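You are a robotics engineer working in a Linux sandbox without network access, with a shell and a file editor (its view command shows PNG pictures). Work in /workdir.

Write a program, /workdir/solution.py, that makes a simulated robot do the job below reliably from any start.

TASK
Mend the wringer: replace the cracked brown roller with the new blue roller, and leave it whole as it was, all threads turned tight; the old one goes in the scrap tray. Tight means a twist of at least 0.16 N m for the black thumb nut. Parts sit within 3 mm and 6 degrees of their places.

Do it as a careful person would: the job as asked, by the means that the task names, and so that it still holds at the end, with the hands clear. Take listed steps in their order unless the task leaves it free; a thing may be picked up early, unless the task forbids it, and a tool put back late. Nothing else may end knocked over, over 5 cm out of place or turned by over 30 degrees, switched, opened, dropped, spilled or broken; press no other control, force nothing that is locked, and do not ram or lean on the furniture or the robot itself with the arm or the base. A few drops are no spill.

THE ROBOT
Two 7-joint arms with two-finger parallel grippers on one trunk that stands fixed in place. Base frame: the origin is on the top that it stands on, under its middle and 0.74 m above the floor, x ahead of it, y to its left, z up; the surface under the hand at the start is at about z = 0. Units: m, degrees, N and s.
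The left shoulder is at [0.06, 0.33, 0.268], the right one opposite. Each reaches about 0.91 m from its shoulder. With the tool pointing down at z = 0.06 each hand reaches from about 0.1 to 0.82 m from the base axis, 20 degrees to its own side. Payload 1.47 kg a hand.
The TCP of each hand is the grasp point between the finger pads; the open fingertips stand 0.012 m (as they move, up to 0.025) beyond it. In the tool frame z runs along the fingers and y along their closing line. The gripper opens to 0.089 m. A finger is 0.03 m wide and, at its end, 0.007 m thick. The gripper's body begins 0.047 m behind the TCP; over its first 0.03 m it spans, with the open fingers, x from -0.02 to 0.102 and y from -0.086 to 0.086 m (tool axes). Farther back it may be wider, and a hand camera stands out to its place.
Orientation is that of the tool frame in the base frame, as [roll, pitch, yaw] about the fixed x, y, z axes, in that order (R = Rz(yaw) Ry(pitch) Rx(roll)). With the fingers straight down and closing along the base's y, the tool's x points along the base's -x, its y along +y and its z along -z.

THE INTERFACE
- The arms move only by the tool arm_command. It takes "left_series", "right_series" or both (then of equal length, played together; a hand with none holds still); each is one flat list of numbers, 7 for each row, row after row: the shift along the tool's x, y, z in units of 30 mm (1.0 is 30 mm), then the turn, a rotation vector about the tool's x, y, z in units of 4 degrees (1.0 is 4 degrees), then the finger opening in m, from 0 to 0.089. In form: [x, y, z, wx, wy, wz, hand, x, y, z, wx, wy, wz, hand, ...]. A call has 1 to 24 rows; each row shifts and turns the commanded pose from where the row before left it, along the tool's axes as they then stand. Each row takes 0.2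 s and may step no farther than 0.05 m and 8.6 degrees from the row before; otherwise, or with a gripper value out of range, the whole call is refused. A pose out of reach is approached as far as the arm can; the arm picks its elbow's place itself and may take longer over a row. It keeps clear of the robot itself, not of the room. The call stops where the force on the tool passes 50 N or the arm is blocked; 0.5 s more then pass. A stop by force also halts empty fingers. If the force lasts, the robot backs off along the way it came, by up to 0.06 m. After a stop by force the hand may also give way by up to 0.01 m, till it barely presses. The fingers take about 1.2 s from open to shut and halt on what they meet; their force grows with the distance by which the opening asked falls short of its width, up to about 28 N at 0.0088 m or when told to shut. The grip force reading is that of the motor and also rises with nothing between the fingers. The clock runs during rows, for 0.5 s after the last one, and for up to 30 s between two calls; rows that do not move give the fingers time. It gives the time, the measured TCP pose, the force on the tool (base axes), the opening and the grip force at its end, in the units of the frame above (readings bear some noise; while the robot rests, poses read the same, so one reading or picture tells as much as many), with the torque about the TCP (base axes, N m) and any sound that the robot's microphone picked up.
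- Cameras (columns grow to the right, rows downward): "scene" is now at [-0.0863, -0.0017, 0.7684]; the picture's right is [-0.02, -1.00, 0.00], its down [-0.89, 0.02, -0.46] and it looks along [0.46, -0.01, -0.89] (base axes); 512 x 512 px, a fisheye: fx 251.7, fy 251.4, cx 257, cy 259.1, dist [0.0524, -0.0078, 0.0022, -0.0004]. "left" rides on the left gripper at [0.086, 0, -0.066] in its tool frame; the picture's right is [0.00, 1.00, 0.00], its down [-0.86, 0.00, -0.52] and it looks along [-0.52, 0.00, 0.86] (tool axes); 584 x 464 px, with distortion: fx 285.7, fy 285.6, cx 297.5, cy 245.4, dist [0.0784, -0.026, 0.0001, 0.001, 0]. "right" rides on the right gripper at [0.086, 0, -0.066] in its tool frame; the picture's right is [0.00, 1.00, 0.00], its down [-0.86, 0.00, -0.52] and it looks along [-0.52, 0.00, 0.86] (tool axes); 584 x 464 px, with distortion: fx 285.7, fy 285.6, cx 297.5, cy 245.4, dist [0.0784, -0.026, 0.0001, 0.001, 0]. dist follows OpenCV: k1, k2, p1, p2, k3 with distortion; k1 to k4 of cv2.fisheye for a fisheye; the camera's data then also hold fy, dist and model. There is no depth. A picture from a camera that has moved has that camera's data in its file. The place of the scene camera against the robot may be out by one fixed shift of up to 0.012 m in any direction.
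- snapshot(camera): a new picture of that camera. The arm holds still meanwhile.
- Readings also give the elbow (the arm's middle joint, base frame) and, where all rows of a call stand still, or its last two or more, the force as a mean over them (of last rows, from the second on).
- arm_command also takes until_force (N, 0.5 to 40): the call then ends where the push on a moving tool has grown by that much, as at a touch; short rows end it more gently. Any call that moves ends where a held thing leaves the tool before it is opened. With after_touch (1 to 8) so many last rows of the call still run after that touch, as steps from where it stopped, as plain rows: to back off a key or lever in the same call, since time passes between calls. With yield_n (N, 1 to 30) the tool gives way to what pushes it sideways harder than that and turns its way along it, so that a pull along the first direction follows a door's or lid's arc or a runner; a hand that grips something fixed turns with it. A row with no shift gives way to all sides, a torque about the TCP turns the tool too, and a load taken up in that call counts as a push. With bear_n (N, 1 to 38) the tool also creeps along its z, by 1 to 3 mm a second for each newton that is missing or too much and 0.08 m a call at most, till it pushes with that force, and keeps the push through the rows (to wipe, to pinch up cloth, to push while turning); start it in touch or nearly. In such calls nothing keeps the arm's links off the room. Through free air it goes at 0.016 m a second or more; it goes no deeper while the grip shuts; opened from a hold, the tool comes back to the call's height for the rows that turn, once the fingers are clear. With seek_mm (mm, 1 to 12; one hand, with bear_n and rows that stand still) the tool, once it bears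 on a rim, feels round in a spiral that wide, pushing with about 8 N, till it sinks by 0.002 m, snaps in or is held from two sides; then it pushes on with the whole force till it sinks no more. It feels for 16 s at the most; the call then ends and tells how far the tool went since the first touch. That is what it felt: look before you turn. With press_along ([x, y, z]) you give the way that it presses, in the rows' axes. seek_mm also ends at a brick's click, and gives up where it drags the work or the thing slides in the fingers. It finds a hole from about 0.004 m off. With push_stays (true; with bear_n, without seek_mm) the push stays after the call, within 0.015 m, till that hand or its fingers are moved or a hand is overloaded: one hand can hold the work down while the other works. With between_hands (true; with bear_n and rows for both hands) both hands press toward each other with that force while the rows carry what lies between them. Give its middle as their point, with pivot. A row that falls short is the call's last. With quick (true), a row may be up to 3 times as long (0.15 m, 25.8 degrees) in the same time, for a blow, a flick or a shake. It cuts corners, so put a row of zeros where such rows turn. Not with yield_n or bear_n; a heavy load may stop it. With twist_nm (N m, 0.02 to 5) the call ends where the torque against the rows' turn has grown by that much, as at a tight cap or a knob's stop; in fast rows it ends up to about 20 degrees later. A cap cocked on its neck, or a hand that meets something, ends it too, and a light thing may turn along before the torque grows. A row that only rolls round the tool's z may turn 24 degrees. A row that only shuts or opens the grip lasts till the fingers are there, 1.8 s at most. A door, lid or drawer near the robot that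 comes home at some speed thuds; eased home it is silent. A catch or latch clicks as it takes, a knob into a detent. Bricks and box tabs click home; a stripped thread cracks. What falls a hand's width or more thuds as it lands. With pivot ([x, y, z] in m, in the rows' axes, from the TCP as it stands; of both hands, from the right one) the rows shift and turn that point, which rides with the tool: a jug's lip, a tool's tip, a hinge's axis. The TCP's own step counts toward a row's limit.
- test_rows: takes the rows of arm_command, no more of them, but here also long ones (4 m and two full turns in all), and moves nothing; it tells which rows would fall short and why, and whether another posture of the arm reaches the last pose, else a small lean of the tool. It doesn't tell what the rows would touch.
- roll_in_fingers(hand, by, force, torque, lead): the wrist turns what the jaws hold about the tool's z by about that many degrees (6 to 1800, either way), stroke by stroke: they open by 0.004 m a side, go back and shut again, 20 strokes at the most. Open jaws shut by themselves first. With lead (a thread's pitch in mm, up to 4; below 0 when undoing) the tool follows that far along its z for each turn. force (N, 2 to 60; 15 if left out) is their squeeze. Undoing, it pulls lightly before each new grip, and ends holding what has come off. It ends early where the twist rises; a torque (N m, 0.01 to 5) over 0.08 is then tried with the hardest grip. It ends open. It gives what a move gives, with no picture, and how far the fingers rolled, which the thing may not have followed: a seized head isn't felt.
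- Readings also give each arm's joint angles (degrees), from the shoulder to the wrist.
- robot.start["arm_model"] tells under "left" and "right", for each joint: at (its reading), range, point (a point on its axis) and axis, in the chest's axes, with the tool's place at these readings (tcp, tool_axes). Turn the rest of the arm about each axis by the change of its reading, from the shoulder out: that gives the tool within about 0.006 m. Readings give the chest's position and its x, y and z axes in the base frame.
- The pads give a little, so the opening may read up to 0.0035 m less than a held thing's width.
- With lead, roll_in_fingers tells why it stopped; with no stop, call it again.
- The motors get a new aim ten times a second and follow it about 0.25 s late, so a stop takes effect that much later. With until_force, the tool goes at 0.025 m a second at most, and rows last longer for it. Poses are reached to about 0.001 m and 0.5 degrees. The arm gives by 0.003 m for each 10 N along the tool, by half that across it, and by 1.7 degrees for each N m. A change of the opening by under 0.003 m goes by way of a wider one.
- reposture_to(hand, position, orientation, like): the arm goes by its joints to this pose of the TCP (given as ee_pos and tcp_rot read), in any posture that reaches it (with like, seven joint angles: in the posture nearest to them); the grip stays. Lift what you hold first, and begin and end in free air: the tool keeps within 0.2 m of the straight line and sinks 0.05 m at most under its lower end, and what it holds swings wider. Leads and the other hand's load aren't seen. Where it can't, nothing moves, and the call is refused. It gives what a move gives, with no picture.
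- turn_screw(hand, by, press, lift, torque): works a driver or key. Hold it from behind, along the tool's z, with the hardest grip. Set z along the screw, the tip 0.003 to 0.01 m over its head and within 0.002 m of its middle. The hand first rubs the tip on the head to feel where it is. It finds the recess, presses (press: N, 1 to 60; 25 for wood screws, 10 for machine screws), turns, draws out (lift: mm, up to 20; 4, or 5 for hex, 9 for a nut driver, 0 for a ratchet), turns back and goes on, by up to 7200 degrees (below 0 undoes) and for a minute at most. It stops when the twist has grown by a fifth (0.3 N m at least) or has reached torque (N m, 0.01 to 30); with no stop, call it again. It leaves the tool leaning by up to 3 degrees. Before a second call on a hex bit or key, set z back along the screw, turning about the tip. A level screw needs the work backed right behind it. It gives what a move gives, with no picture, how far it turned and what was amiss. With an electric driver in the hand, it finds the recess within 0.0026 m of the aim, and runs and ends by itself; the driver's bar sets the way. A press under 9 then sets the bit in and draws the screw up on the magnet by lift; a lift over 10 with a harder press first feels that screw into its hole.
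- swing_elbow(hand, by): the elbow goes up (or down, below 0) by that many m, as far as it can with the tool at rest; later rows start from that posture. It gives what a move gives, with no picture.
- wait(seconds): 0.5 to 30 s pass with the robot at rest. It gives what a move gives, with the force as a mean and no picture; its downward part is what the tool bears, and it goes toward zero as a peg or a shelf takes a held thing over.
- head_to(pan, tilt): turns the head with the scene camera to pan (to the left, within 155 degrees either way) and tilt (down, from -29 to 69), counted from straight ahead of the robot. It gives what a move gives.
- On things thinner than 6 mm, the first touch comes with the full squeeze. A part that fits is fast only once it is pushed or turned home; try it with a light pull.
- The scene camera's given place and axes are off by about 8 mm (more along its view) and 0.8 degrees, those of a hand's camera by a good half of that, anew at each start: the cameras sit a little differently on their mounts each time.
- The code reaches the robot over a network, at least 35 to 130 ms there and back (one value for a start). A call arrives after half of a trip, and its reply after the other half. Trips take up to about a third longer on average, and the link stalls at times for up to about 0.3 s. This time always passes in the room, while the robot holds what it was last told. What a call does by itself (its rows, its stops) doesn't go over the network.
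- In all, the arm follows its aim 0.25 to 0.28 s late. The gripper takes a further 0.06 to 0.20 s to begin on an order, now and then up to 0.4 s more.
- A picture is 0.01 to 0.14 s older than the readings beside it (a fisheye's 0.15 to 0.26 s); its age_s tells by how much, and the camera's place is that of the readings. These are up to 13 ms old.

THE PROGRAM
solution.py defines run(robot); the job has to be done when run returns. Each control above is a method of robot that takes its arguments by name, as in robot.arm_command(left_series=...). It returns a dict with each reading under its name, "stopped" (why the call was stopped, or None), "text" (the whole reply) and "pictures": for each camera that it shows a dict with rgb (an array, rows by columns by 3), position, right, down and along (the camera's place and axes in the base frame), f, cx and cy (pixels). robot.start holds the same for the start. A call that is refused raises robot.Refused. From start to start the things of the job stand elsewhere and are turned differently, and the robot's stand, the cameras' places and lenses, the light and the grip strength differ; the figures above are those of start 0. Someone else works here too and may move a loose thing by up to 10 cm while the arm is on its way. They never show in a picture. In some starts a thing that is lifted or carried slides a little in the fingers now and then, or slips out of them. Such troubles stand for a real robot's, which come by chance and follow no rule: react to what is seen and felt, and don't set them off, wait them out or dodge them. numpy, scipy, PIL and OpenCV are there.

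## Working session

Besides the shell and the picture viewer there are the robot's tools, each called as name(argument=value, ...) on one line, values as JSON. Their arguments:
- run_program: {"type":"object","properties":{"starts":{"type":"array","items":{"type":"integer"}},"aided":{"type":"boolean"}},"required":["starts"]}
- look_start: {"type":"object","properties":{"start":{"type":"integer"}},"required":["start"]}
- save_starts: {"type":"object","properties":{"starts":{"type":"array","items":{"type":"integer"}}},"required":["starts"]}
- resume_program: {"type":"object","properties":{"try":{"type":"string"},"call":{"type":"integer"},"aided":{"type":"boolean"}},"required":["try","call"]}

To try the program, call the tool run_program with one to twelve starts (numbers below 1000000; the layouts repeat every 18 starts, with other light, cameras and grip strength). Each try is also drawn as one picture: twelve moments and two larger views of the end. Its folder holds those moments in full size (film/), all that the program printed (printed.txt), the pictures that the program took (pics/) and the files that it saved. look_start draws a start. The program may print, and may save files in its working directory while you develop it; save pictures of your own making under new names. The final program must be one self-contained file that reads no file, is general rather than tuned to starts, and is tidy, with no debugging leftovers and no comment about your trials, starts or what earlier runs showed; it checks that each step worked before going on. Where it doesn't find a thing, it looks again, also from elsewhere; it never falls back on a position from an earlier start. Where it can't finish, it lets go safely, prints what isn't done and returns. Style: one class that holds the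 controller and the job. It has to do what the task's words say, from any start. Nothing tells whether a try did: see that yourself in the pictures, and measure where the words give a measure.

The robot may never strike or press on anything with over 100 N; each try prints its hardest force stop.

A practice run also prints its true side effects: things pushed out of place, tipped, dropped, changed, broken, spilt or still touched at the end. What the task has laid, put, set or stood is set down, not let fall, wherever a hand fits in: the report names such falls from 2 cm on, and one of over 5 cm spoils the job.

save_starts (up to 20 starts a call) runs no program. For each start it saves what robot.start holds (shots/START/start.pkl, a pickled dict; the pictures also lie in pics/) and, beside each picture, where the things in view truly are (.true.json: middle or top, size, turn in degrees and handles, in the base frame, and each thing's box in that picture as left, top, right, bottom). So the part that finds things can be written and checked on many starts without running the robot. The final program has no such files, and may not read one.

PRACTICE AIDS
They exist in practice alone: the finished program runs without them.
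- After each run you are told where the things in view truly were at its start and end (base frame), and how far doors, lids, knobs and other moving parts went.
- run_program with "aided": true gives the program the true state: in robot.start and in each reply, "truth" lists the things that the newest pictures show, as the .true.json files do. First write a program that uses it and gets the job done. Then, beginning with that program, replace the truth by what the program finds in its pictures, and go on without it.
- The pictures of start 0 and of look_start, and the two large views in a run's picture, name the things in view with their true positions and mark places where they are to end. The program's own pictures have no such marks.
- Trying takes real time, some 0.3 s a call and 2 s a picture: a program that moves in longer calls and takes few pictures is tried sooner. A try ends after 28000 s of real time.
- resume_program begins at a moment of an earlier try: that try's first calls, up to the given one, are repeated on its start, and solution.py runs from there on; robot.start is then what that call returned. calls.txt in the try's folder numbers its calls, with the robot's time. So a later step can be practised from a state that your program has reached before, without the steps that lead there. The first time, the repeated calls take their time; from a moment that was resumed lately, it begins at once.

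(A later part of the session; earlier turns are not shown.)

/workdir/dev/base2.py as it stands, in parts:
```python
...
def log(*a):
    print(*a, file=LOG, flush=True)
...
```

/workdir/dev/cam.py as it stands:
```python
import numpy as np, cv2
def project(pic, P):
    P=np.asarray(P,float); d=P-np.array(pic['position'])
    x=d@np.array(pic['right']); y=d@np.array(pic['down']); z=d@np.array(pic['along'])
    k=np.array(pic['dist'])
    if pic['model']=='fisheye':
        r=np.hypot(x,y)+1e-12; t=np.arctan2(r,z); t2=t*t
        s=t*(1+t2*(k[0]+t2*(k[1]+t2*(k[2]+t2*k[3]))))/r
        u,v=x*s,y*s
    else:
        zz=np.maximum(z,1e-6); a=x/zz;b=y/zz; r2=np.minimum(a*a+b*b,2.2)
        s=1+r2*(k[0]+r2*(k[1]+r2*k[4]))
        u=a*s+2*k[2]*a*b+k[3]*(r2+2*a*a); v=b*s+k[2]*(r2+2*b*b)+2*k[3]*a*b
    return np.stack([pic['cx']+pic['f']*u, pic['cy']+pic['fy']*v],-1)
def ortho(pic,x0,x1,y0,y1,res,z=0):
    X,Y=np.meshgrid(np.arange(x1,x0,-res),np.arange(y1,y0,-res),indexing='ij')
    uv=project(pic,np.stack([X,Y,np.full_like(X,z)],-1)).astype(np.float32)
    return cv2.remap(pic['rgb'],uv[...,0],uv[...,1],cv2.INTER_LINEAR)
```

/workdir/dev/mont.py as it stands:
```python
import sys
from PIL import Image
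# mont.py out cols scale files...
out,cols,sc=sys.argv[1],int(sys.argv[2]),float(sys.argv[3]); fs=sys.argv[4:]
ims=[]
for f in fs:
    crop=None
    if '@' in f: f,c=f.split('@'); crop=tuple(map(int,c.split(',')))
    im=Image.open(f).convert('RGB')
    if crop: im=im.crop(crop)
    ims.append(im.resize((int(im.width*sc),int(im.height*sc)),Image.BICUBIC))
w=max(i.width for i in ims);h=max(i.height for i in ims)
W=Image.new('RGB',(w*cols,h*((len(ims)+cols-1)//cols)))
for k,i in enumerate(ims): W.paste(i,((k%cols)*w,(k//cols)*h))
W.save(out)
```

```bash
cd /workdir; for s in 0 3 13 18 31 36 49 54; do echo "== $s"; grep "in tool\|unseen" runs/008_start$s/log.txt | awk '{k=$2; sub(/.*\] /,"",$0); print k": "$0}' | sed 's/in tool//; s/  */ /g' | awk -F: '{if($1!=p) printf "\n%s:", $1; printf "%s |", $2; p=$1}' | cut -c1-330 | head -9; echo; done
```

```text
== 0

nut: 141.0 0 [-0.3 0.2 19. ] | 48.0 0 [-0.2 0.4 18.5] | 47.0 0 [-0.6 0.4 18.3] | 47.0 0 [-0.7 0.4 18.2] | 138.0 0 [ 0.7 -0. 19.4] |

== 3

nut: 148.0 0 [ 0.4 0. 18.7] | 61.0 0 [ 0.5 0.3 18.7] | 61.0 0 [ 0.6 -0.1 18.4] | 61.0 0 [ 0.5 -0. 18.4] | 138.0 0 [-0.8 -0.4 18.5] | 77.0 0 [-0.8 -0.5 18.7] | 77.0 0 [-0. 0. 18.4] | 77.0 0 [ 0.2 -0.1 18.3] |
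bar: -90.0 1 [ 0.7 0.4 15.7] | -90.0 1 [ 0.8 0.3 15.8] | -90.0 0 [ 0.6 0.6 16.2] | -90.0 0 [ 0.4 0.3 16.5] |
bearing: -90.0 2 [ 3.3 -0.3 16.2] | 0.0 3 [ 3.4 -0.2 17.8] | 0.0 3 [ 3.6 0.2 17.5] | 0.0 0 [ 2.7 0.1 16.9] | -90.0 4 [ 3.4 -0.1 17.6] | 0.0 4 [ 3.2 0.2 18.5] | 0.0 3 [ 3.4 -0.5 18.7] | 0.0 0 [ 1.7 -0.5 17.5] |
cracked: -90.0 6 [ 0.1 -0.2 16. ] | -180.0 5 [ 1.2 0.1 19.6] | -180.0 5 [ 0.9 0.3 19.6] | -180.0 6 [ 1. 0.3 19.4] |
blue: 176.0 65 [44. -0.9 80.2] | -141.0 100 [-0.5 -4.4 97.8] |

== 13

nut: 152.0 0 [ 0.7 0. 20.6] | 67.0 0 [ 0.3 0.1 20.4] | 67.0 0 [ 0.3 0.2 19.6] | 67.0 0 [ 0.5 0.4 19.6] | 141.0 0 [-0.7 -0.3 19.5] | 79.0 0 [-0.4 -0.3 19.7] | 79.0 0 [-0.2 0.2 19.1] | 79.0 0 [-1.6 -0.1 19.3] |
bar: -90.0 1 [ 0.3 -0.2 14.7] | -90.0 1 [ 0.6 0.3 14.1] | -90.0 0 [-0.1 0.1 14.7] | -90.0 0 [-0.1 0.1 14.7] |
bearing: -90.0 2 [ 3.1 0.2 16.9] | 0.0 2 [ 3. -0.2 17.8] | 0.0 2 [ 3.1 0.3 17.9] | 0.0 0 [ 1.4 -0.3 16.7] | -90.0 2 [ 3.2 -0.1 18.1] | 0.0 2 [ 2.7 -0.3 18.2] | 0.0 2 [ 2.6 0.2 18. ] | 0.0 0 [ 2.6 0.2 18. ] |
cracked: -91.0 5 [ 0.2 -0.3 16.7] | 180.0 5 [-0.2 -0.1 16.1] | -180.0 5 [-0. 0.3 16.2] | -180.0 6 [-0.1 0.3 16.3] |
blue: 73.0 0 [-0.5 -0.3 16.6] | 90.0 1 [-0.3 -0.5 16.2] | 90.0 0 [-0.6 0.3 16.4] | 90.0 4 [-0.6 2.4 16.4] |
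bearing: 0.0 0 [ 2.6 -0.4 17.2] | -90.0 0 [ 2.2 0.2 16.6] | -90.0 0 [ 2.1 -0.5 17.2] | -90.0 0 [ 2.1 0.5 17.2] | 0.0 0 [ 2.7 0.2 17.4] | -90.0 0 [ 2.5 0.6 17. ] | -90.0 0 [ 2.2 0.2 17.1] | -90.0 1 [-7.2 1. 32.3] |
bar: -90.0 0 [-0.1 -0.2 15.5] | -90.0 0 [ 0.1 0.6 14.8] | -90.0 0 [ 0.3 -0.2 14.9] | -90.0 1 [ 0.4 1.8 14.7] |
nut: 66.0 0 [ 0. 0.2 20.2] | 151.0 1 [ 0.9 0.3 19.6] | 152.0 0 [ 0.5 -0.2 20.2] | -149.0 0 [ 0.6 -0.1 20.4] | -85.0 0 [-0.3 -0.1 25.8] | -26.0 0 [-0.8 0.1 25.6] | 33.0 0 [-0.6 0.2 26. ] | 92.0 0 [-0.2 -0. 26.9] | 153.0 0 [-0.2 0.1 28. ] | -148.0 0 [-0.4 0.1 27. ] | -88.0 0 [ 0. -0.1 26.2] | -134.0 0 [-0. -0.1 27. ] | -139.0 0 [-

== 18

nut: 147.0 0 [ 0.1 -0. 19.4] | 61.0 0 [ 0.4 0.2 19.1] | 60.0 0 [-0.2 -0.6 18.9] | 60.0 0 [-0.6 0.5 18.7] | 139.0 0 [-0.7 -0.5 19. ] |

== 31

nut: 152.0 0 [-0.2 -0.3 19.9] | 59.0 0 [ 0.5 0.1 18.8] | 59.0 0 [-0.1 -0. 18.9] | 58.0 0 [-0.1 -0. 18.9] | 140.0 0 [-0.2 -0.3 19. ] | 77.0 0 [-0.7 -0.5 19.8] | 77.0 0 [-1. -0.1 18.9] | 77.0 0 [-1. -0.1 18.9] |
bar: -90.0 1 [-0.7 0.1 17. ] | -90.0 0 [-0.8 -0.2 17.5] | -90.0 0 [-1.2 0.4 17.3] | -90.0 0 [ 0.1 1. 17.4] |
bearing: -90.0 2 [ 3.5 -0.3 17.5] | 0.0 2 [ 4.6 -0.4 18. ] | 0.0 2 [ 4.1 -0.1 18.2] | 0.0 0 [ 3.3 0. 17.6] | -90.0 2 [ 3.5 -0.2 17.2] | 0.0 1 [ 2.3 0.1 19.6] | 0.0 1 [ 2.9 0.5 19.5] | 0.0 0 [ 2.8 -0.5 19.5] |
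cracked: -90.0 6 [ 0.6 -0.3 19.2] | -180.0 6 [ 0.2 -0. 20. ] | 180.0 6 [-0.1 0.2 19.4] | 180.0 6 [-0.2 0.2 19.3] |
blue: 67.0 111 [85.3 2.9 42.5] | 80.0 113 [84.9 5.1 43.6] | 79.0 95 [89.9 9.6 10.9] | 2.0 72 [73.1 11.7 62.2] |
bearing: 0.0 0 [ 3.1 0.1 17.9] | -90.0 0 [ 3.3 -0.5 17.7] | -90.0 0 [ 3.6 0.1 18.3] | -89.0 0 [-26.9 1.3 67.7] | 0.0 0 [ 2.7 0. 19.2] | -90.0 0 [ 0.4 0.2 22.4] | -90.0 0 [ 0.1 -0.1 22.6] | -90.0 14 [-1.9 -3.9 29.7] |
bar: -90.0 0 [-0.9 0.2 16.7] | -90.0 0 [-0.6 -0.1 16.8] | -90.0 1 [-1.2 0.3 16.9] | -90.0 5 [-0.9 0.2 23.1] |
nut: 58.0 1 [ 0.9 0.4 18.4] | 143.0 1 [ 0.8 -0.1 19.5] | 142.0 0 [ 0.4 -0.2 19.1] | -160.0 0 [-0.1 0.1 18.9] | -101.0 0 [-0.5 0. 19.7] | -41.0 0 [-0.2 0. 19. ] | 18.0 0 [-0.2 0. 18.1] | 77.0 0 [ 0.3 0.1 18.2] | 138.0 0 [ 0.2 0.1 19. ] | -162.0 0 [ 0.2 0.2 19.6] | 164.0 0 [-0.9 -0.1 18.9] | 147.0 0 [-0.8 0.1 18.8] | 77.0 0 [-0.5 

== 36

nut: 148.0 0 [ 0.3 0.6 19.3] | 61.0 0 [ 0.8 0.3 19. ] | 61.0 0 [ 0.5 -0. 18.3] | 61.0 0 [ 0.5 -0. 18.2] | 137.0 0 [-0.3 -0.1 20. ] | 69.0 0 [-0.4 0. 19.7] | 69.0 0 [ 0. 0. 19.3] | 69.0 0 [-0.8 -0.3 19.3] |
bar: -90.0 1 [-0.3 -0. 17. ] | -90.0 1 [-0.1 -0.2 16.7] | -90.0 0 [ 0.4 0.3 17.1] | -90.0 0 [ 0.2 0.3 16.7] |
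bearing: -90.0 3 [ 3.2 0.1 17.2] | 0.0 3 [ 3.2 -0.5 17.6] | 0.0 3 [ 1. -0.2 20.5] | 0.0 0 [ 0.2 -0.2 19.9] | -90.0 3 [ 3.8 -0.3 17.1] | 0.0 3 [ 2.1 -0.4 19.9] | 0.0 3 [ 1.5 -0.4 20. ] | 0.0 0 [ 0.6 -0.4 19.5] |
cracked: -90.0 5 [ 0.1 0.5 15.5] | 180.0 6 [ 1.3 -0.2 19.7] | -180.0 5 [ 1.7 -0. 19.5] | -180.0 6 [ 1.6 0.1 19.5] |
blue: 170.0 95 [26.8 -0.5 66.1] | 92.0 96 [23.6 -1.3 67.7] |

== 49

nut: 152.0 0 [ 0.2 -0.4 19.9] | 67.0 0 [ 1.1 0.1 19.9] | 66.0 0 [ 0.9 0.1 19. ] | 66.0 0 [ 0.4 -0.5 18.8] | 140.0 0 [-0.9 0.2 19.6] | 77.0 0 [-1.1 0.4 19.7] | 77.0 0 [-0.3 -0.2 19. ] | 77.0 0 [-1.1 -0.5 19. ] |
bar: -90.0 1 [ 0.5 -0.1 16.5] | -90.0 1 [ 0.2 -0.4 16.8] | -90.0 0 [ 0.3 -0.2 21.2] | -90.0 0 [ 0.3 -0.2 21.1] |
bearing: -90.0 3 [ 4. 0.2 18.5] | 0.0 3 [ 3.1 -0.2 19.2] | 0.0 3 [ 2.2 0.5 21. ] | 0.0 0 [ 0.4 -0. 19.8] | -89.0 3 [ 2.3 0.4 19.9] | 1.0 3 [ 2.4 0.3 19.1] | 0.0 2 [ 1.1 0.5 22.3] | 0.0 0 [ 0.2 -0.2 21.8] |
cracked: -90.0 6 [-0.4 -0.2 15.7] | -180.0 6 [-0.1 0.1 15.9] | 180.0 6 [-0.2 0.1 16. ] | 180.0 6 [-0.6 0.1 16.2] |
blue: 73.0 1 [-0.8 0.2 16. ] | 90.0 0 [-0.8 0. 16. ] | 90.0 0 [-0.9 -0.1 15.3] | 90.0 1 [-1.2 0.1 15.3] |
bearing: 0.0 0 [ 0.6 -0.1 21.3] | -90.0 1 [ 1. 0.6 21.8] | -90.0 1 [ 0.2 0.2 21.8] | -90.0 1 [ 0.2 0.2 21.8] | 1.0 0 [ 1.4 -0.8 20.9] | -90.0 0 [ 0.6 -0.6 23.1] | -90.0 0 [ 0.5 -0.5 22.6] | -90.0 2 [ 1.3 -0.4 23. ] |
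bar: -90.0 0 [-0.5 0.2 21.3] | -90.0 0 [-0.2 0.5 20.9] | -90.0 0 [-0.4 0.2 21.2] | -90.0 3 [ 0.3 -1.3 21.1] |
nut: 65.0 1 [ 0.3 -0.2 19.6] |

== 54

nut: 149.0 0 [-0.5 0. 18.6] | 62.0 0 [ 0.1 0.1 19. ] | 62.0 0 [ 0.1 0.4 18.6] | 62.0 0 [ 0.1 0.4 18.5] | 138.0 0 [-0.2 0.3 20.1] | 70.0 0 [-0.4 0.1 20. ] | 70.0 0 [-0.2 0.3 19.2] | 70.0 0 [-0.2 0.3 19.1] |
bar: -90.0 1 [ 0.3 0.1 16.7] | -90.0 1 [ 0.4 0.5 16.5] | -90.0 0 [-0.2 -0. 16.8] | -90.0 0 [ 0.7 -0. 16.8] |
bearing: -90.0 2 [ 4.2 0.1 17.6] | 0.0 1 [ 4. 0.3 17.2] | 0.0 1 [ 4.1 0.3 18. ] | 0.0 0 [ 3.3 0.3 17.4] | -90.0 2 [ 4.8 0.3 17.3] | 0.0 2 [ 4.3 0.3 18. ] | 0.0 2 [ 4.5 -0.3 18.1] | 0.0 0 [ 3.7 -0.3 17.6] |
cracked: -90.0 5 [-0.4 -0.1 15.6] | 180.0 5 [-0.2 -0.2 15.6] | -180.0 5 [-0.6 -0.1 16. ] | -180.0 6 [ 0.3 -0.2 17.1] |
blue: 169.0 0 [ 0.2 0.4 15.9] | 90.0 0 [-0.4 0.2 16.3] | 90.0 0 [-0.1 0.6 15.8] | 90.0 0 [-0. 0.7 15.9] |
bearing: 0.0 0 [ 3.6 0.1 17.2] | -90.0 0 [ 3.4 0.7 17.8] | -90.0 0 [ 4.3 0.5 17.5] | -90.0 0 [ 5. 0.5 17.9] | 0.0 0 [ 2.5 -0.6 16.9] | -90.0 0 [ 3.5 -0.1 17.5] | -90.0 0 [ 3.6 -0.6 17.8] | -90.0 0 [ 3.6 -0.6 17.8] |
bar: -90.0 0 [ 0.6 -0.5 16.8] | -90.0 0 [-0.3 -0.1 17. ] | -90.0 0 [ 0.8 0.1 16.5] | -90.0 0 [ 0.5 -0. 16.5] |
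nut: 62.0 1 [ 0.1 -0.5 17.7] | 149.0 1 [ 0.4 0.5 19.3] | 149.0 0 [ 0.1 -0.2 18.9] | -151.0 0 [ 0. -0.1 18.6] | -92.0 0 [-0.3 -0.1 18.3] | -32.0 0 [ 0.3 -0. 19.6] | 27.0 0 [-0.4 -0.1 18.4] | 87.0 0 [ 0.4 -0.1 18. ] | 147.0 0 [-0.8 0. 18.7] | -154.0 0 [-0.2 -0.1 18.7] | 174.0 0 [-0.7 0. 18.8] | 151.0 0 [-0.6 0.1 18.7] | 72.0 0 [ 1
```

```bash
cd /workdir; f(){ sed 's/ T \[[^]]*\]//; s/\[[-0-9, ]*\] *\(stop.*\)\?$/\1/' | cut -c1-170; }; for s in 3 31 36; do echo "== $s"; grep -A9 "^{'name': 'blue" runs/008_start$s/log.txt | f; done; echo == 54; tail -78 runs/008_start54/log.txt | grep -v "^fine" | head -24 | f; echo == 13; tail -45 runs/008_start13/log.txt | grep "turned\|tight\|rolled\|strokes\|stopped\|down" | cut -c1-220
```

```text
== 3
{'name': 'blue roller', 'centre': [0.248, 0.195, 0.02], 'size': [0.236, 0.04, 0.04], 'yaw': 175.0, 'tilt': 0, 'foot_top_z': [0.0, 0.04]}
move 331.7 [0.248, 0.195, 0.2706] [-179.9, 0.1, -35.6] F [0.3, -0.2, 0.1] w 0.056 0.1 
rep 333.2 [0.2482, 0.1952, 0.2693] [-179.9, 0.1, -4.9] F [0.3, -0.1, 0.0] w 0.056 0.0 
move 334.8 [0.2488, 0.1947, 0.0775] [-179.8, 0.3, -5.0] F [0.5, -0.1, -0.2] w 0.056 0.1 
move 337.0 [0.2484, 0.1951, 0.0344] [179.9, -0.4, -5.0] F [-0.2, -0.2, 0.2] w 0.056 0.1 
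fine 337.9 [0.2483, 0.1948, 0.0363] [179.7, 0.0, -5.1] F [0.4, 0.3, -0.5] w 0.056 0.0 
grip0.000 339.8 [0.2486, 0.1949, 0.0368] [-180.0, -0.1, -5.0] F [-0.95, 1.21, 2.85] w 0.04 27.2 
move 342.5 [0.2474, 0.1953, 0.2714] [179.8, 0.2, -5.1] F [-0.3, -0.6, -4.4] w 0.0395 27.6 
TRUTH blue [0.291, 0.192, 0.191] 176.0 65 in tool [44.  -0.9 80.2]
rep 344.7 [0.2974, -0.0308, 0.2707] [-178.7, 0.8, -90.4] F [3.1, 1.7, -3.4] w 0.031 28.1 
== 31
{'name': 'blue roller', 'centre': [0.144, 0.046, 0.02], 'size': [0.236, 0.04, 0.04], 'yaw': 73.0, 'tilt': 0, 'foot_top_z': [0.0, 0.04]}
move 320.1 [0.1442, 0.0455, 0.2694] [179.8, 0.2, -73.7] F [0.0, 0.4, 0.1] w 0.0561 0.0 
rep 321.6 [0.1441, 0.0456, 0.2693] [179.9, 0.1, -107.1] F [-0.2, 0.2, -0.2] w 0.0561 0.1 
move 323.2 [0.1447, 0.0459, 0.0773] [179.8, 0.2, -107.0] F [-0.5, -0.5, 0.4] w 0.0561 0.0 
move 325.4 [0.1444, 0.0457, 0.0347] [180.0, -0.3, -106.9] F [-0.9, -0.2, -0.3] w 0.0561 0.0 
fine 326.2 [0.144, 0.0458, 0.0358] [-179.5, -0.2, -106.9] F [1.6, -0.2, 0.1] w 0.0561 0.1 
fine 327.0 [0.144, 0.0457, 0.0357] [179.8, 0.2, -106.9] F [0.2, 0.0, -0.8] w 0.0561 0.0 
grip0.000 328.4 [0.144, 0.0462, 0.0358] [179.8, 0.2, -106.9] F [-0.4, 0.32, 0.01] w 0.0327 28.3 
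move 331.1 [0.1438, 0.0454, 0.2711] [179.6, 0.4, -106.9] F [0.5, -0.7, -4.8] w 0.0308 28.0 
TRUTH blue [0.116, -0.035, 0.228] 67.0 111 in tool [85.3  2.9 42.5]
== 36
{'name': 'blue roller', 'centre': [0.194, 0.176, 0.02], 'size': [0.236, 0.04, 0.04], 'yaw': 169.0, 'tilt': 0, 'foot_top_z': [0.0, 0.04]}
move 327.4 [0.194, 0.1756, 0.27] [-179.9, -0.2, -48.8] F [-0.3, 0.5, -0.6] w 0.056 0.0 
rep 328.9 [0.1941, 0.1759, 0.2697] [-179.9, 0.0, -10.9] F [0.6, 0.5, -0.3] w 0.056 0.0 
move 330.6 [0.1957, 0.1768, 0.0772] [-179.8, 0.2, -11.1] F [0.7, 0.4, -0.8] w 0.056 0.1 
move 333.9 [0.1921, 0.1748, 0.0354] [179.9, 0.0, -11.1] F [-0.3, 0.3, -0.3] w 0.056 0.1 
fine 334.6 [0.1941, 0.1755, 0.0361] [179.8, 0.0, -11.1] F [0.7, 0.1, 0.0] w 0.056 0.0 
grip0.000 336.6 [0.1942, 0.1759, 0.0365] [-180.0, -0.3, -10.7] F [-0.41, 0.97, 3.05] w 0.0475 27.2 
move 338.6 [0.1955, 0.1747, 0.2681] [179.8, -0.1, -10.7] F [-0.1, 0.2, -4.5] w 0.0399 27.0 
TRUTH blue [0.222, 0.17, 0.202] 170.0 95 in tool [26.8 -0.5 66.1]
rep 341.6 [0.2945, -0.0306, 0.2698] [-179.8, 0.2, -90.0] F [-0.5, -0.4, -3.5] w 0.0399 26.7 
== 54
fingers rolled: 11.0
strokes: 2
stopped: the twist at the wrist rose to the torque asked for
{'stopped': 'the twist at the wrist rose to the torque asked for', 'time': 508.9, 'head pan, tilt': [-5.3, 57.2], 'fingers rolled': 11.0, 'strokes': 2}
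TRUTH nut [0.295, 0.12, 0.195] 151.0 0 in tool [-0.6  0.1 18.7]
move 509.9 [0.2946, 0.1208, 0.2742] [-180.0, -0.2, 40.2] F [0.4, 0.5, -0.8] w 0.0498 0.0 
move 510.7 [0.2948, 0.1204, 0.2701] [-179.9, -0.2, 40.2] F [0.0, 1.0, 0.2] w 0.0498 0.0 
rep 513.2 [0.3944, 0.4305, 0.2704] [179.8, 0.1, 16.8] F [0.9, 0.3, 0.6] w 0.0498 0.0 
move 514.9 [0.3921, 0.4306, 0.0673] [-179.9, 0.1, 16.7] F [0.1, -0.3, 0.4] w 0.0498 0.1 
move 517.1 [0.3961, 0.4302, 0.0311] [-179.8, 0.0, 16.3] F [-0.9, -1.5, 3.2] w 0.0498 0.0 
grip0.020 521.6 [0.3943, 0.4299, 0.0281] [179.9, -0.2, 16.2] F [-0.16, -0.2, -0.35] w 0.0196 0.1 
move 523.4 [0.394, 0.4329, 0.2677] [179.9, -0.3, 16.2] F [0.3, 0.3, -0.4] w 0.0196 0.1 
TRUTH nut [0.392, 0.491, 0.009] 72.0 0 in tool [ 12.9 -56.8 258.7]
rep 527.3 [0.2953, -0.1806, 0.2706] [179.9, -0.2, 84.7] F [0.0, -0.2, -0.1] w 0.0196 0.1 
TRUTH nut [0.295, 0.12, 0.195] 151.0 0 in tool [299.  -28.2  76.6]
move 528.4 [0.2952, -0.1807, 0.2354] [-180.0, 0.3, 84.7] F [1.1, -0.5, 0.0] w 0.0196 0.1 
down 533.4 [0.2951, -0.1793, 0.2151] [179.9, -0.2, 84.7] F [0.0, 0.2, 0.3] w 0.0196 0.1 
TRUTH nut [0.295, 0.12, 0.195] 151.0 0 in tool [297.9 -27.8  21.1]
turned 536.8 [0.2959, -0.1792, 0.2145] [-179.9, 0.3, 144.6] F [0.6, 0.3, 0.2] w 0.0196 0.1 
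TRUTH nut [0.295, 0.12, 0.195] 151.0 0 in tool [174.2 243.4  18.2]
turned 545.0 [0.2948, -0.1789, 0.2135] [-179.8, 0.1, 144.4] F [0.5, 0.9, -0.6] w 0.0192 0.0 
TRUTH nut [0.295, 0.12, 0.195] 151.0 0 in tool [173.9 243.2  17.3]
turned 556.0 [0.2945, -0.1798, 0.2123] [-179.9, -0.2, 144.4] F [0.8, 0.8, -0.3] w 0.0196 0.0 
TRUTH nut [0.295, 0.12, 0.195] 151.0 0 in tool [174.1 244.1  17.5]
== 13
down 578.2 [0.2952, -0.1299, 0.2227] [-179.7, 0.2, 86.9] F [-0.3, -0.6, 1.1] T [0.04, 0.13, -0.03] w 0.0304 26.4 [57, 9, 6, 107, -1, 64, 150] stopped in row 6 (left hand): the force on the tool changed by as much 
turned 581.7 [0.2948, -0.1299, 0.2216] [-179.7, -0.1, 147.0] F [-3.5, 0.5, -0.2] T [0.03, -0.02, 0.05] w 0.0304 26.2 [34, 11, 31, 107, -6, 64, -146]  
turned 592.3 [0.2954, -0.1304, 0.2216] [-180.0, 0.0, 146.8] F [0.1, 5.8, 5.0] T [0.0, 0.03, 0.05] w 0.0287 26.4 [34, 11, 31, 107, -6, 64, -146]  
turned 600.5 [0.2957, -0.1304, 0.2196] [-179.8, 0.3, 146.6] F [2.8, -1.8, 0.4] T [0.02, 0.02, 0.04] w 0.0309 27.0 [33, 11, 32, 107, -6, 64, -146]  
turned 609.0 [0.2949, -0.13, 0.2184] [-179.7, 0.1, 146.4] F [-1.0, -3.5, -0.4] T [0.07, -0.01, -0.02] w 0.0303 27.0 [33, 11, 32, 107, -6, 64, -146]  
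turned 620.3 [0.2945, -0.1297, 0.2173] [-180.0, 0.0, 147.0] F [0.8, -1.1, 0.2] T [-0.01, -0.03, -0.07] w 0.0287 23.4 [34, 11, 31, 107, -6, 64, -146]  
turned 628.9 [0.2945, -0.1297, 0.2162] [-179.9, 0.0, 146.8] F [2.3, -3.9, -0.3] T [0.05, -0.05, 0.05] w 0.0309 27.0 [33, 11, 32, 108, -6, 63, -146]  
turned 639.7 [0.2952, -0.1302, 0.2151] [-180.0, 0.3, 146.8] F [2.4, 1.3, 0.2] T [-0.01, 0.01, 0.04] w 0.0305 28.0 [33, 11, 32, 108, -7, 63, -145]  
turned 648.6 [0.2946, -0.1303, 0.2154] [179.7, 0.0, 39.2] F [-0.5, 0.5, -0.9] T [-0.06, -0.15, -0.22] w 0.0288 23.5 [49, 10, 15, 108, -3, 63, 104] stopped in row 5 (left hand): the torque grew by the amount asked; the 
tight 660.3 [0.2947, -0.1302, 0.2152] [179.7, 0.0, 32.9] F [-0.01, -0.11, 0.12] T [-0.02, -0.01, 0.02] w 0.044 0.1 [48, 10, 16, 108, -3, 63, 98] the twist at the wrist rose to the torque asked for 
fingers rolled: 1.0
strokes: 2
stopped: the twist at the wrist rose to the torque asked for
{'stopped': 'the twist at the wrist rose to the torque asked for', 'time': 660.3, 'head pan, tilt': [19.0, 68.8], 'fingers rolled': 1.0, 'strokes': 2}
```

```bash
cd /workdir; R=runs/008_start13; python3 dev/mont.py pics/m.png 4 1.4 $R/beargrip0.png@150,130,450,430 $R/bearup0.png@150,130,450,430 $R/bearpark0_pre.png@150,130,450,430 $R/bearpark1_post.png@150,130,450,430 $R/slota.png@130,100,430,400 $R/slotb.png@150,100,450,400 $R/oldup.png@150,130,450,430 $R/new_pre.png@150,130,450,430 $R/bear1_pre.png@150,130,450,430 $R/bar_pre.png@150,0,450,300 $R/nuton_pre.png@150,130,450,430 $R/nutpark1_post.png@150,130,450,430
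```

```text
(no output)
```

View /workdir/pics/m.png

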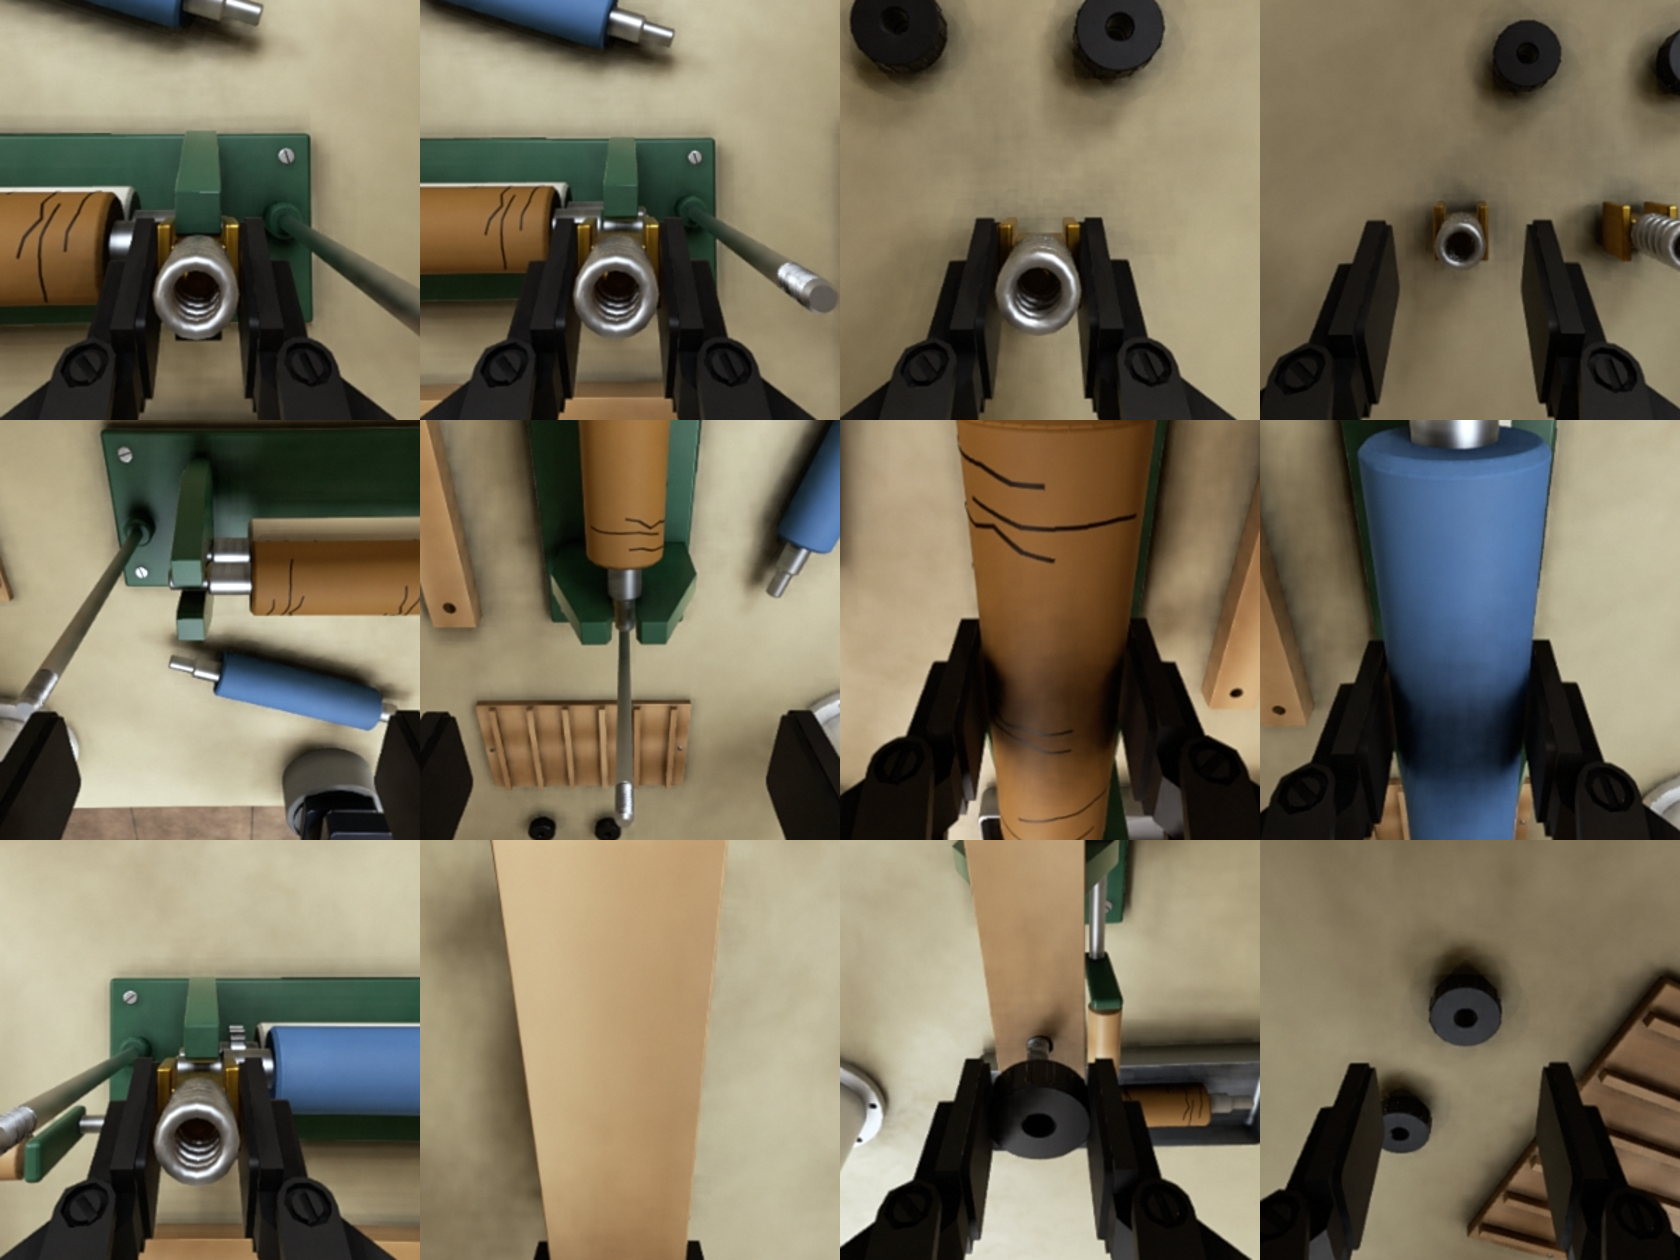

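```bash
cd /workdir; cat > dev/c1.py <<'E'
import pickle,glob,numpy as np
from cam import *
np.set_printoptions(precision=2,suppress=True,linewidth=200)
def at(pic,P):
    u,v=np.round(project(pic,P)).astype(int)
    if not(3<u<580 and 3<v<460): return None
    return pic['rgb'][v-2:v+3,u-2:u+3].reshape(-1,3).mean(0)
def tab(rgb):
    f=rgb.reshape(-1,3).astype(float)+1
    a=np.log(f[:,0]/f[:,1]); b=np.log(f[:,2]/f[:,1]); ok=f[:,1]>70
    H,ea,eb=np.histogram2d(a[ok],b[ok],bins=(np.arange(-.2,.25,.02),np.arange(-.6,0,.03)))
    i,j=np.unravel_index(H.argmax(),H.shape)
    m=ok&(abs(a-ea[i]-.01)<.03)&(abs(b-eb[j]-.015)<.045)
    return np.median(f[m],0), np.median(a[m]),np.median(b[m]),m.mean()
for s in (13,31,49,54):
    print('==',s)
    for n in ('nutpark0_pre','nutpark1_post','barpark_post','beargrip0','bearpark1_post','slota','slotb','newgrip','new_post','bar_post','nuton_pre','tray_post'):
        try: pic,tr,last=pickle.load(open(f'/workdir/runs/008_start{s}/{n}.pkl','rb'))
        except Exception: continue
        t=tab(pic['rgb']); print(n,t[0],'%.3f %.3f %.2f'%t[1:],end=' | ')
    print()
print('starts')
for s in range(18):
    st=pickle.load(open(f'/workdir/shots/{s}/start.pkl','rb'))
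    print(s,*['%s %.2f %.2f'%tab(st['pictures'][c]['rgb'])[:3] for c in ('scene','left','right')],st['pictures']['left']['f'],st['pictures']['left']['cx'],st['pictures']['left']['dist'][:2])
E
cd dev; python3 c1.py
```

```text
== 13
nutpark0_pre [160. 150. 119.] 0.070 -0.231 0.26 | nutpark1_post [133. 120.  93.] 0.107 -0.254 0.51 | barpark_post [142. 130. 101.] 0.086 -0.248 0.30 | beargrip0 [198. 191. 162.] 0.039 -0.163 0.28 | bearpark1_post [132. 119.  92.] 0.105 -0.256 0.56 | slota [162. 148. 117.] 0.085 -0.233 0.22 | slotb [150. 136. 106.] 0.092 -0.251 0.29 | newgrip [169. 158. 127.] 0.067 -0.213 0.45 | new_post [208. 200. 169.] 0.038 -0.166 0.29 | bar_post [200. 192. 162.] 0.040 -0.168 0.24 | nuton_pre [176. 164. 131.] 0.068 -0.225 0.30 | tray_post [193. 176. 144.] 0.092 -0.196 0.34 | 
== 31
nutpark0_pre [128. 115.  86.] 0.104 -0.288 0.29 | nutpark1_post [142. 128.  97.] 0.109 -0.277 0.53 | barpark_post [136. 124.  95.] 0.090 -0.273 0.31 | beargrip0 [197. 187. 156.] 0.052 -0.176 0.27 | bearpark1_post [120. 107.  81.] 0.111 -0.288 0.57 | slota [141. 129. 100.] 0.088 -0.252 0.22 | slotb [148. 133. 100.] 0.102 -0.281 0.28 | newgrip [165. 152. 121.] 0.076 -0.230 0.39 | new_post [193. 184. 154.] 0.052 -0.172 0.26 | bar_post [187. 177. 149.] 0.053 -0.173 0.23 | nuton_pre [140. 128.  97.] 0.090 -0.275 0.26 | tray_post [172. 157. 125.] 0.093 -0.221 0.44 | 
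== 49
nutpark0_pre [143. 127.  95.] 0.118 -0.290 0.26 | nutpark1_post [134. 115.  84.] 0.148 -0.312 0.51 | barpark_post [138. 120.  89.] 0.130 -0.306 0.32 | beargrip0 [170. 156. 124.] 0.086 -0.226 0.29 | bearpark1_post [120. 103.  75.] 0.150 -0.321 0.55 | slota [142. 124.  92.] 0.130 -0.290 0.22 | slotb [118. 102.  73.] 0.147 -0.324 0.26 | newgrip [146. 131.  99.] 0.114 -0.280 0.36 | new_post [186. 172. 137.] 0.083 -0.222 0.28 | bar_post [184. 169. 135.] 0.084 -0.225 0.23 | tray_post [150. 131. 101.] 0.134 -0.263 0.42 | 
== 54
nutpark0_pre [121. 110.  83.] 0.086 -0.284 0.38 | nutpark1_post [137. 127.  98.] 0.075 -0.257 0.50 | barpark_post [153. 145. 113.] 0.054 -0.241 0.30 | beargrip0 [185. 180. 152.] 0.025 -0.168 0.37 | bearpark1_post [128. 118.  89.] 0.086 -0.271 0.63 | slota [175. 171. 145.] 0.023 -0.161 0.20 | slotb [176. 172. 146.] 0.023 -0.164 0.25 | newgrip [167. 163. 138.] 0.019 -0.166 0.25 | new_post [178. 174. 147.] 0.023 -0.166 0.29 | bar_post [189. 184. 155.] 0.026 -0.166 0.25 | nuton_pre [183. 178. 151.] 0.028 -0.167 0.28 | tray_post [145. 133. 104.] 0.089 -0.245 0.31 | 
starts
0 [148. 129. 109.] 0.14 -0.17 [214. 213. 204.] 0.00 -0.04 [196. 183. 145.] 0.07 -0.23 285.7 297.5 [ 0.08 -0.03]
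1 [124. 105.  86.] 0.17 -0.20 [184. 175. 143.] 0.05 -0.20 [147. 139. 110.] 0.05 -0.22 285.7 297.5 [ 0.08 -0.03]
2 [127. 108.  90.] 0.16 -0.19 [165. 150. 113.] 0.10 -0.28 [158. 144. 112.] 0.09 -0.24 285.7 297.5 [ 0.08 -0.03]
3 [160. 146. 124.] 0.09 -0.16 [172. 160. 124.] 0.07 -0.25 [163. 149. 122.] 0.09 -0.19 285.7 297.5 [ 0.08 -0.03]
4 [151. 135. 112.] 0.11 -0.19 [151. 146. 117.] 0.03 -0.22 [214. 198. 161.] 0.08 -0.21 285.7 297.5 [ 0.08 -0.03]
5 [162. 133. 108.] 0.20 -0.20 [205. 195. 182.] 0.05 -0.07 [217. 205. 171.] 0.06 -0.18 285.7 297.5 [ 0.08 -0.03]
6 [144. 135. 114.] 0.06 -0.17 [151. 145. 116.] 0.04 -0.23 [197. 179. 142.] 0.09 -0.23 285.7 297.5 [ 0.08 -0.03]
7 [169. 145. 118.] 0.15 -0.20 [146. 129.  98.] 0.13 -0.28 [152. 136. 108.] 0.11 -0.22 285.7 297.5 [ 0.08 -0.03]
8 [136. 121.  99.] 0.12 -0.20 [149. 134. 101.] 0.11 -0.28 [161. 147. 114.] 0.09 -0.25 285.7 297.5 [ 0.08 -0.03]
9 [164. 130.  99.] 0.23 -0.26 [217. 195. 147.] 0.11 -0.28 [175. 158. 120.] 0.10 -0.26 285.7 297.5 [ 0.08 -0.03]
10 [153. 135. 107.] 0.13 -0.23 [189. 174. 142.] 0.09 -0.20 [193. 176. 139.] 0.09 -0.24 285.7 297.5 [ 0.08 -0.03]
11 [165. 143. 115.] 0.15 -0.21 [144. 129.  98.] 0.11 -0.27 [197. 185. 148.] 0.06 -0.22 285.7 297.5 [ 0.08 -0.03]
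12 [170. 149. 125.] 0.13 -0.18 [211. 191. 161.] 0.10 -0.17 [184. 163. 133.] 0.12 -0.21 285.7 297.5 [ 0.08 -0.03]
13 [162. 140. 116.] 0.15 -0.19 [159. 145. 114.] 0.09 -0.25 [214. 194. 158.] 0.09 -0.20 285.7 297.5 [ 0.08 -0.03]
14 [164. 140. 109.] 0.15 -0.25 [195. 179. 140.] 0.09 -0.25 [173. 149. 109.] 0.15 -0.31 285.7 297.5 [ 0.08 -0.03]
15 [135. 111.  94.] 0.20 -0.17 [205. 190. 158.] 0.08 -0.18 [148. 136. 108.] 0.09 -0.22 285.7 297.5 [ 0.08 -0.03]
16 [153. 141. 113.] 0.09 -0.22 [221. 211. 196.] 0.05 -0.07 [180. 165. 124.] 0.09 -0.28 285.7 297.5 [ 0.08 -0.03]
17 [161. 159. 139.] 0.01 -0.14 [144. 139. 114.] 0.03 -0.19 [185. 174. 143.] 0.06 -0.19 285.7 297.5 [ 0.08 -0.03]
```

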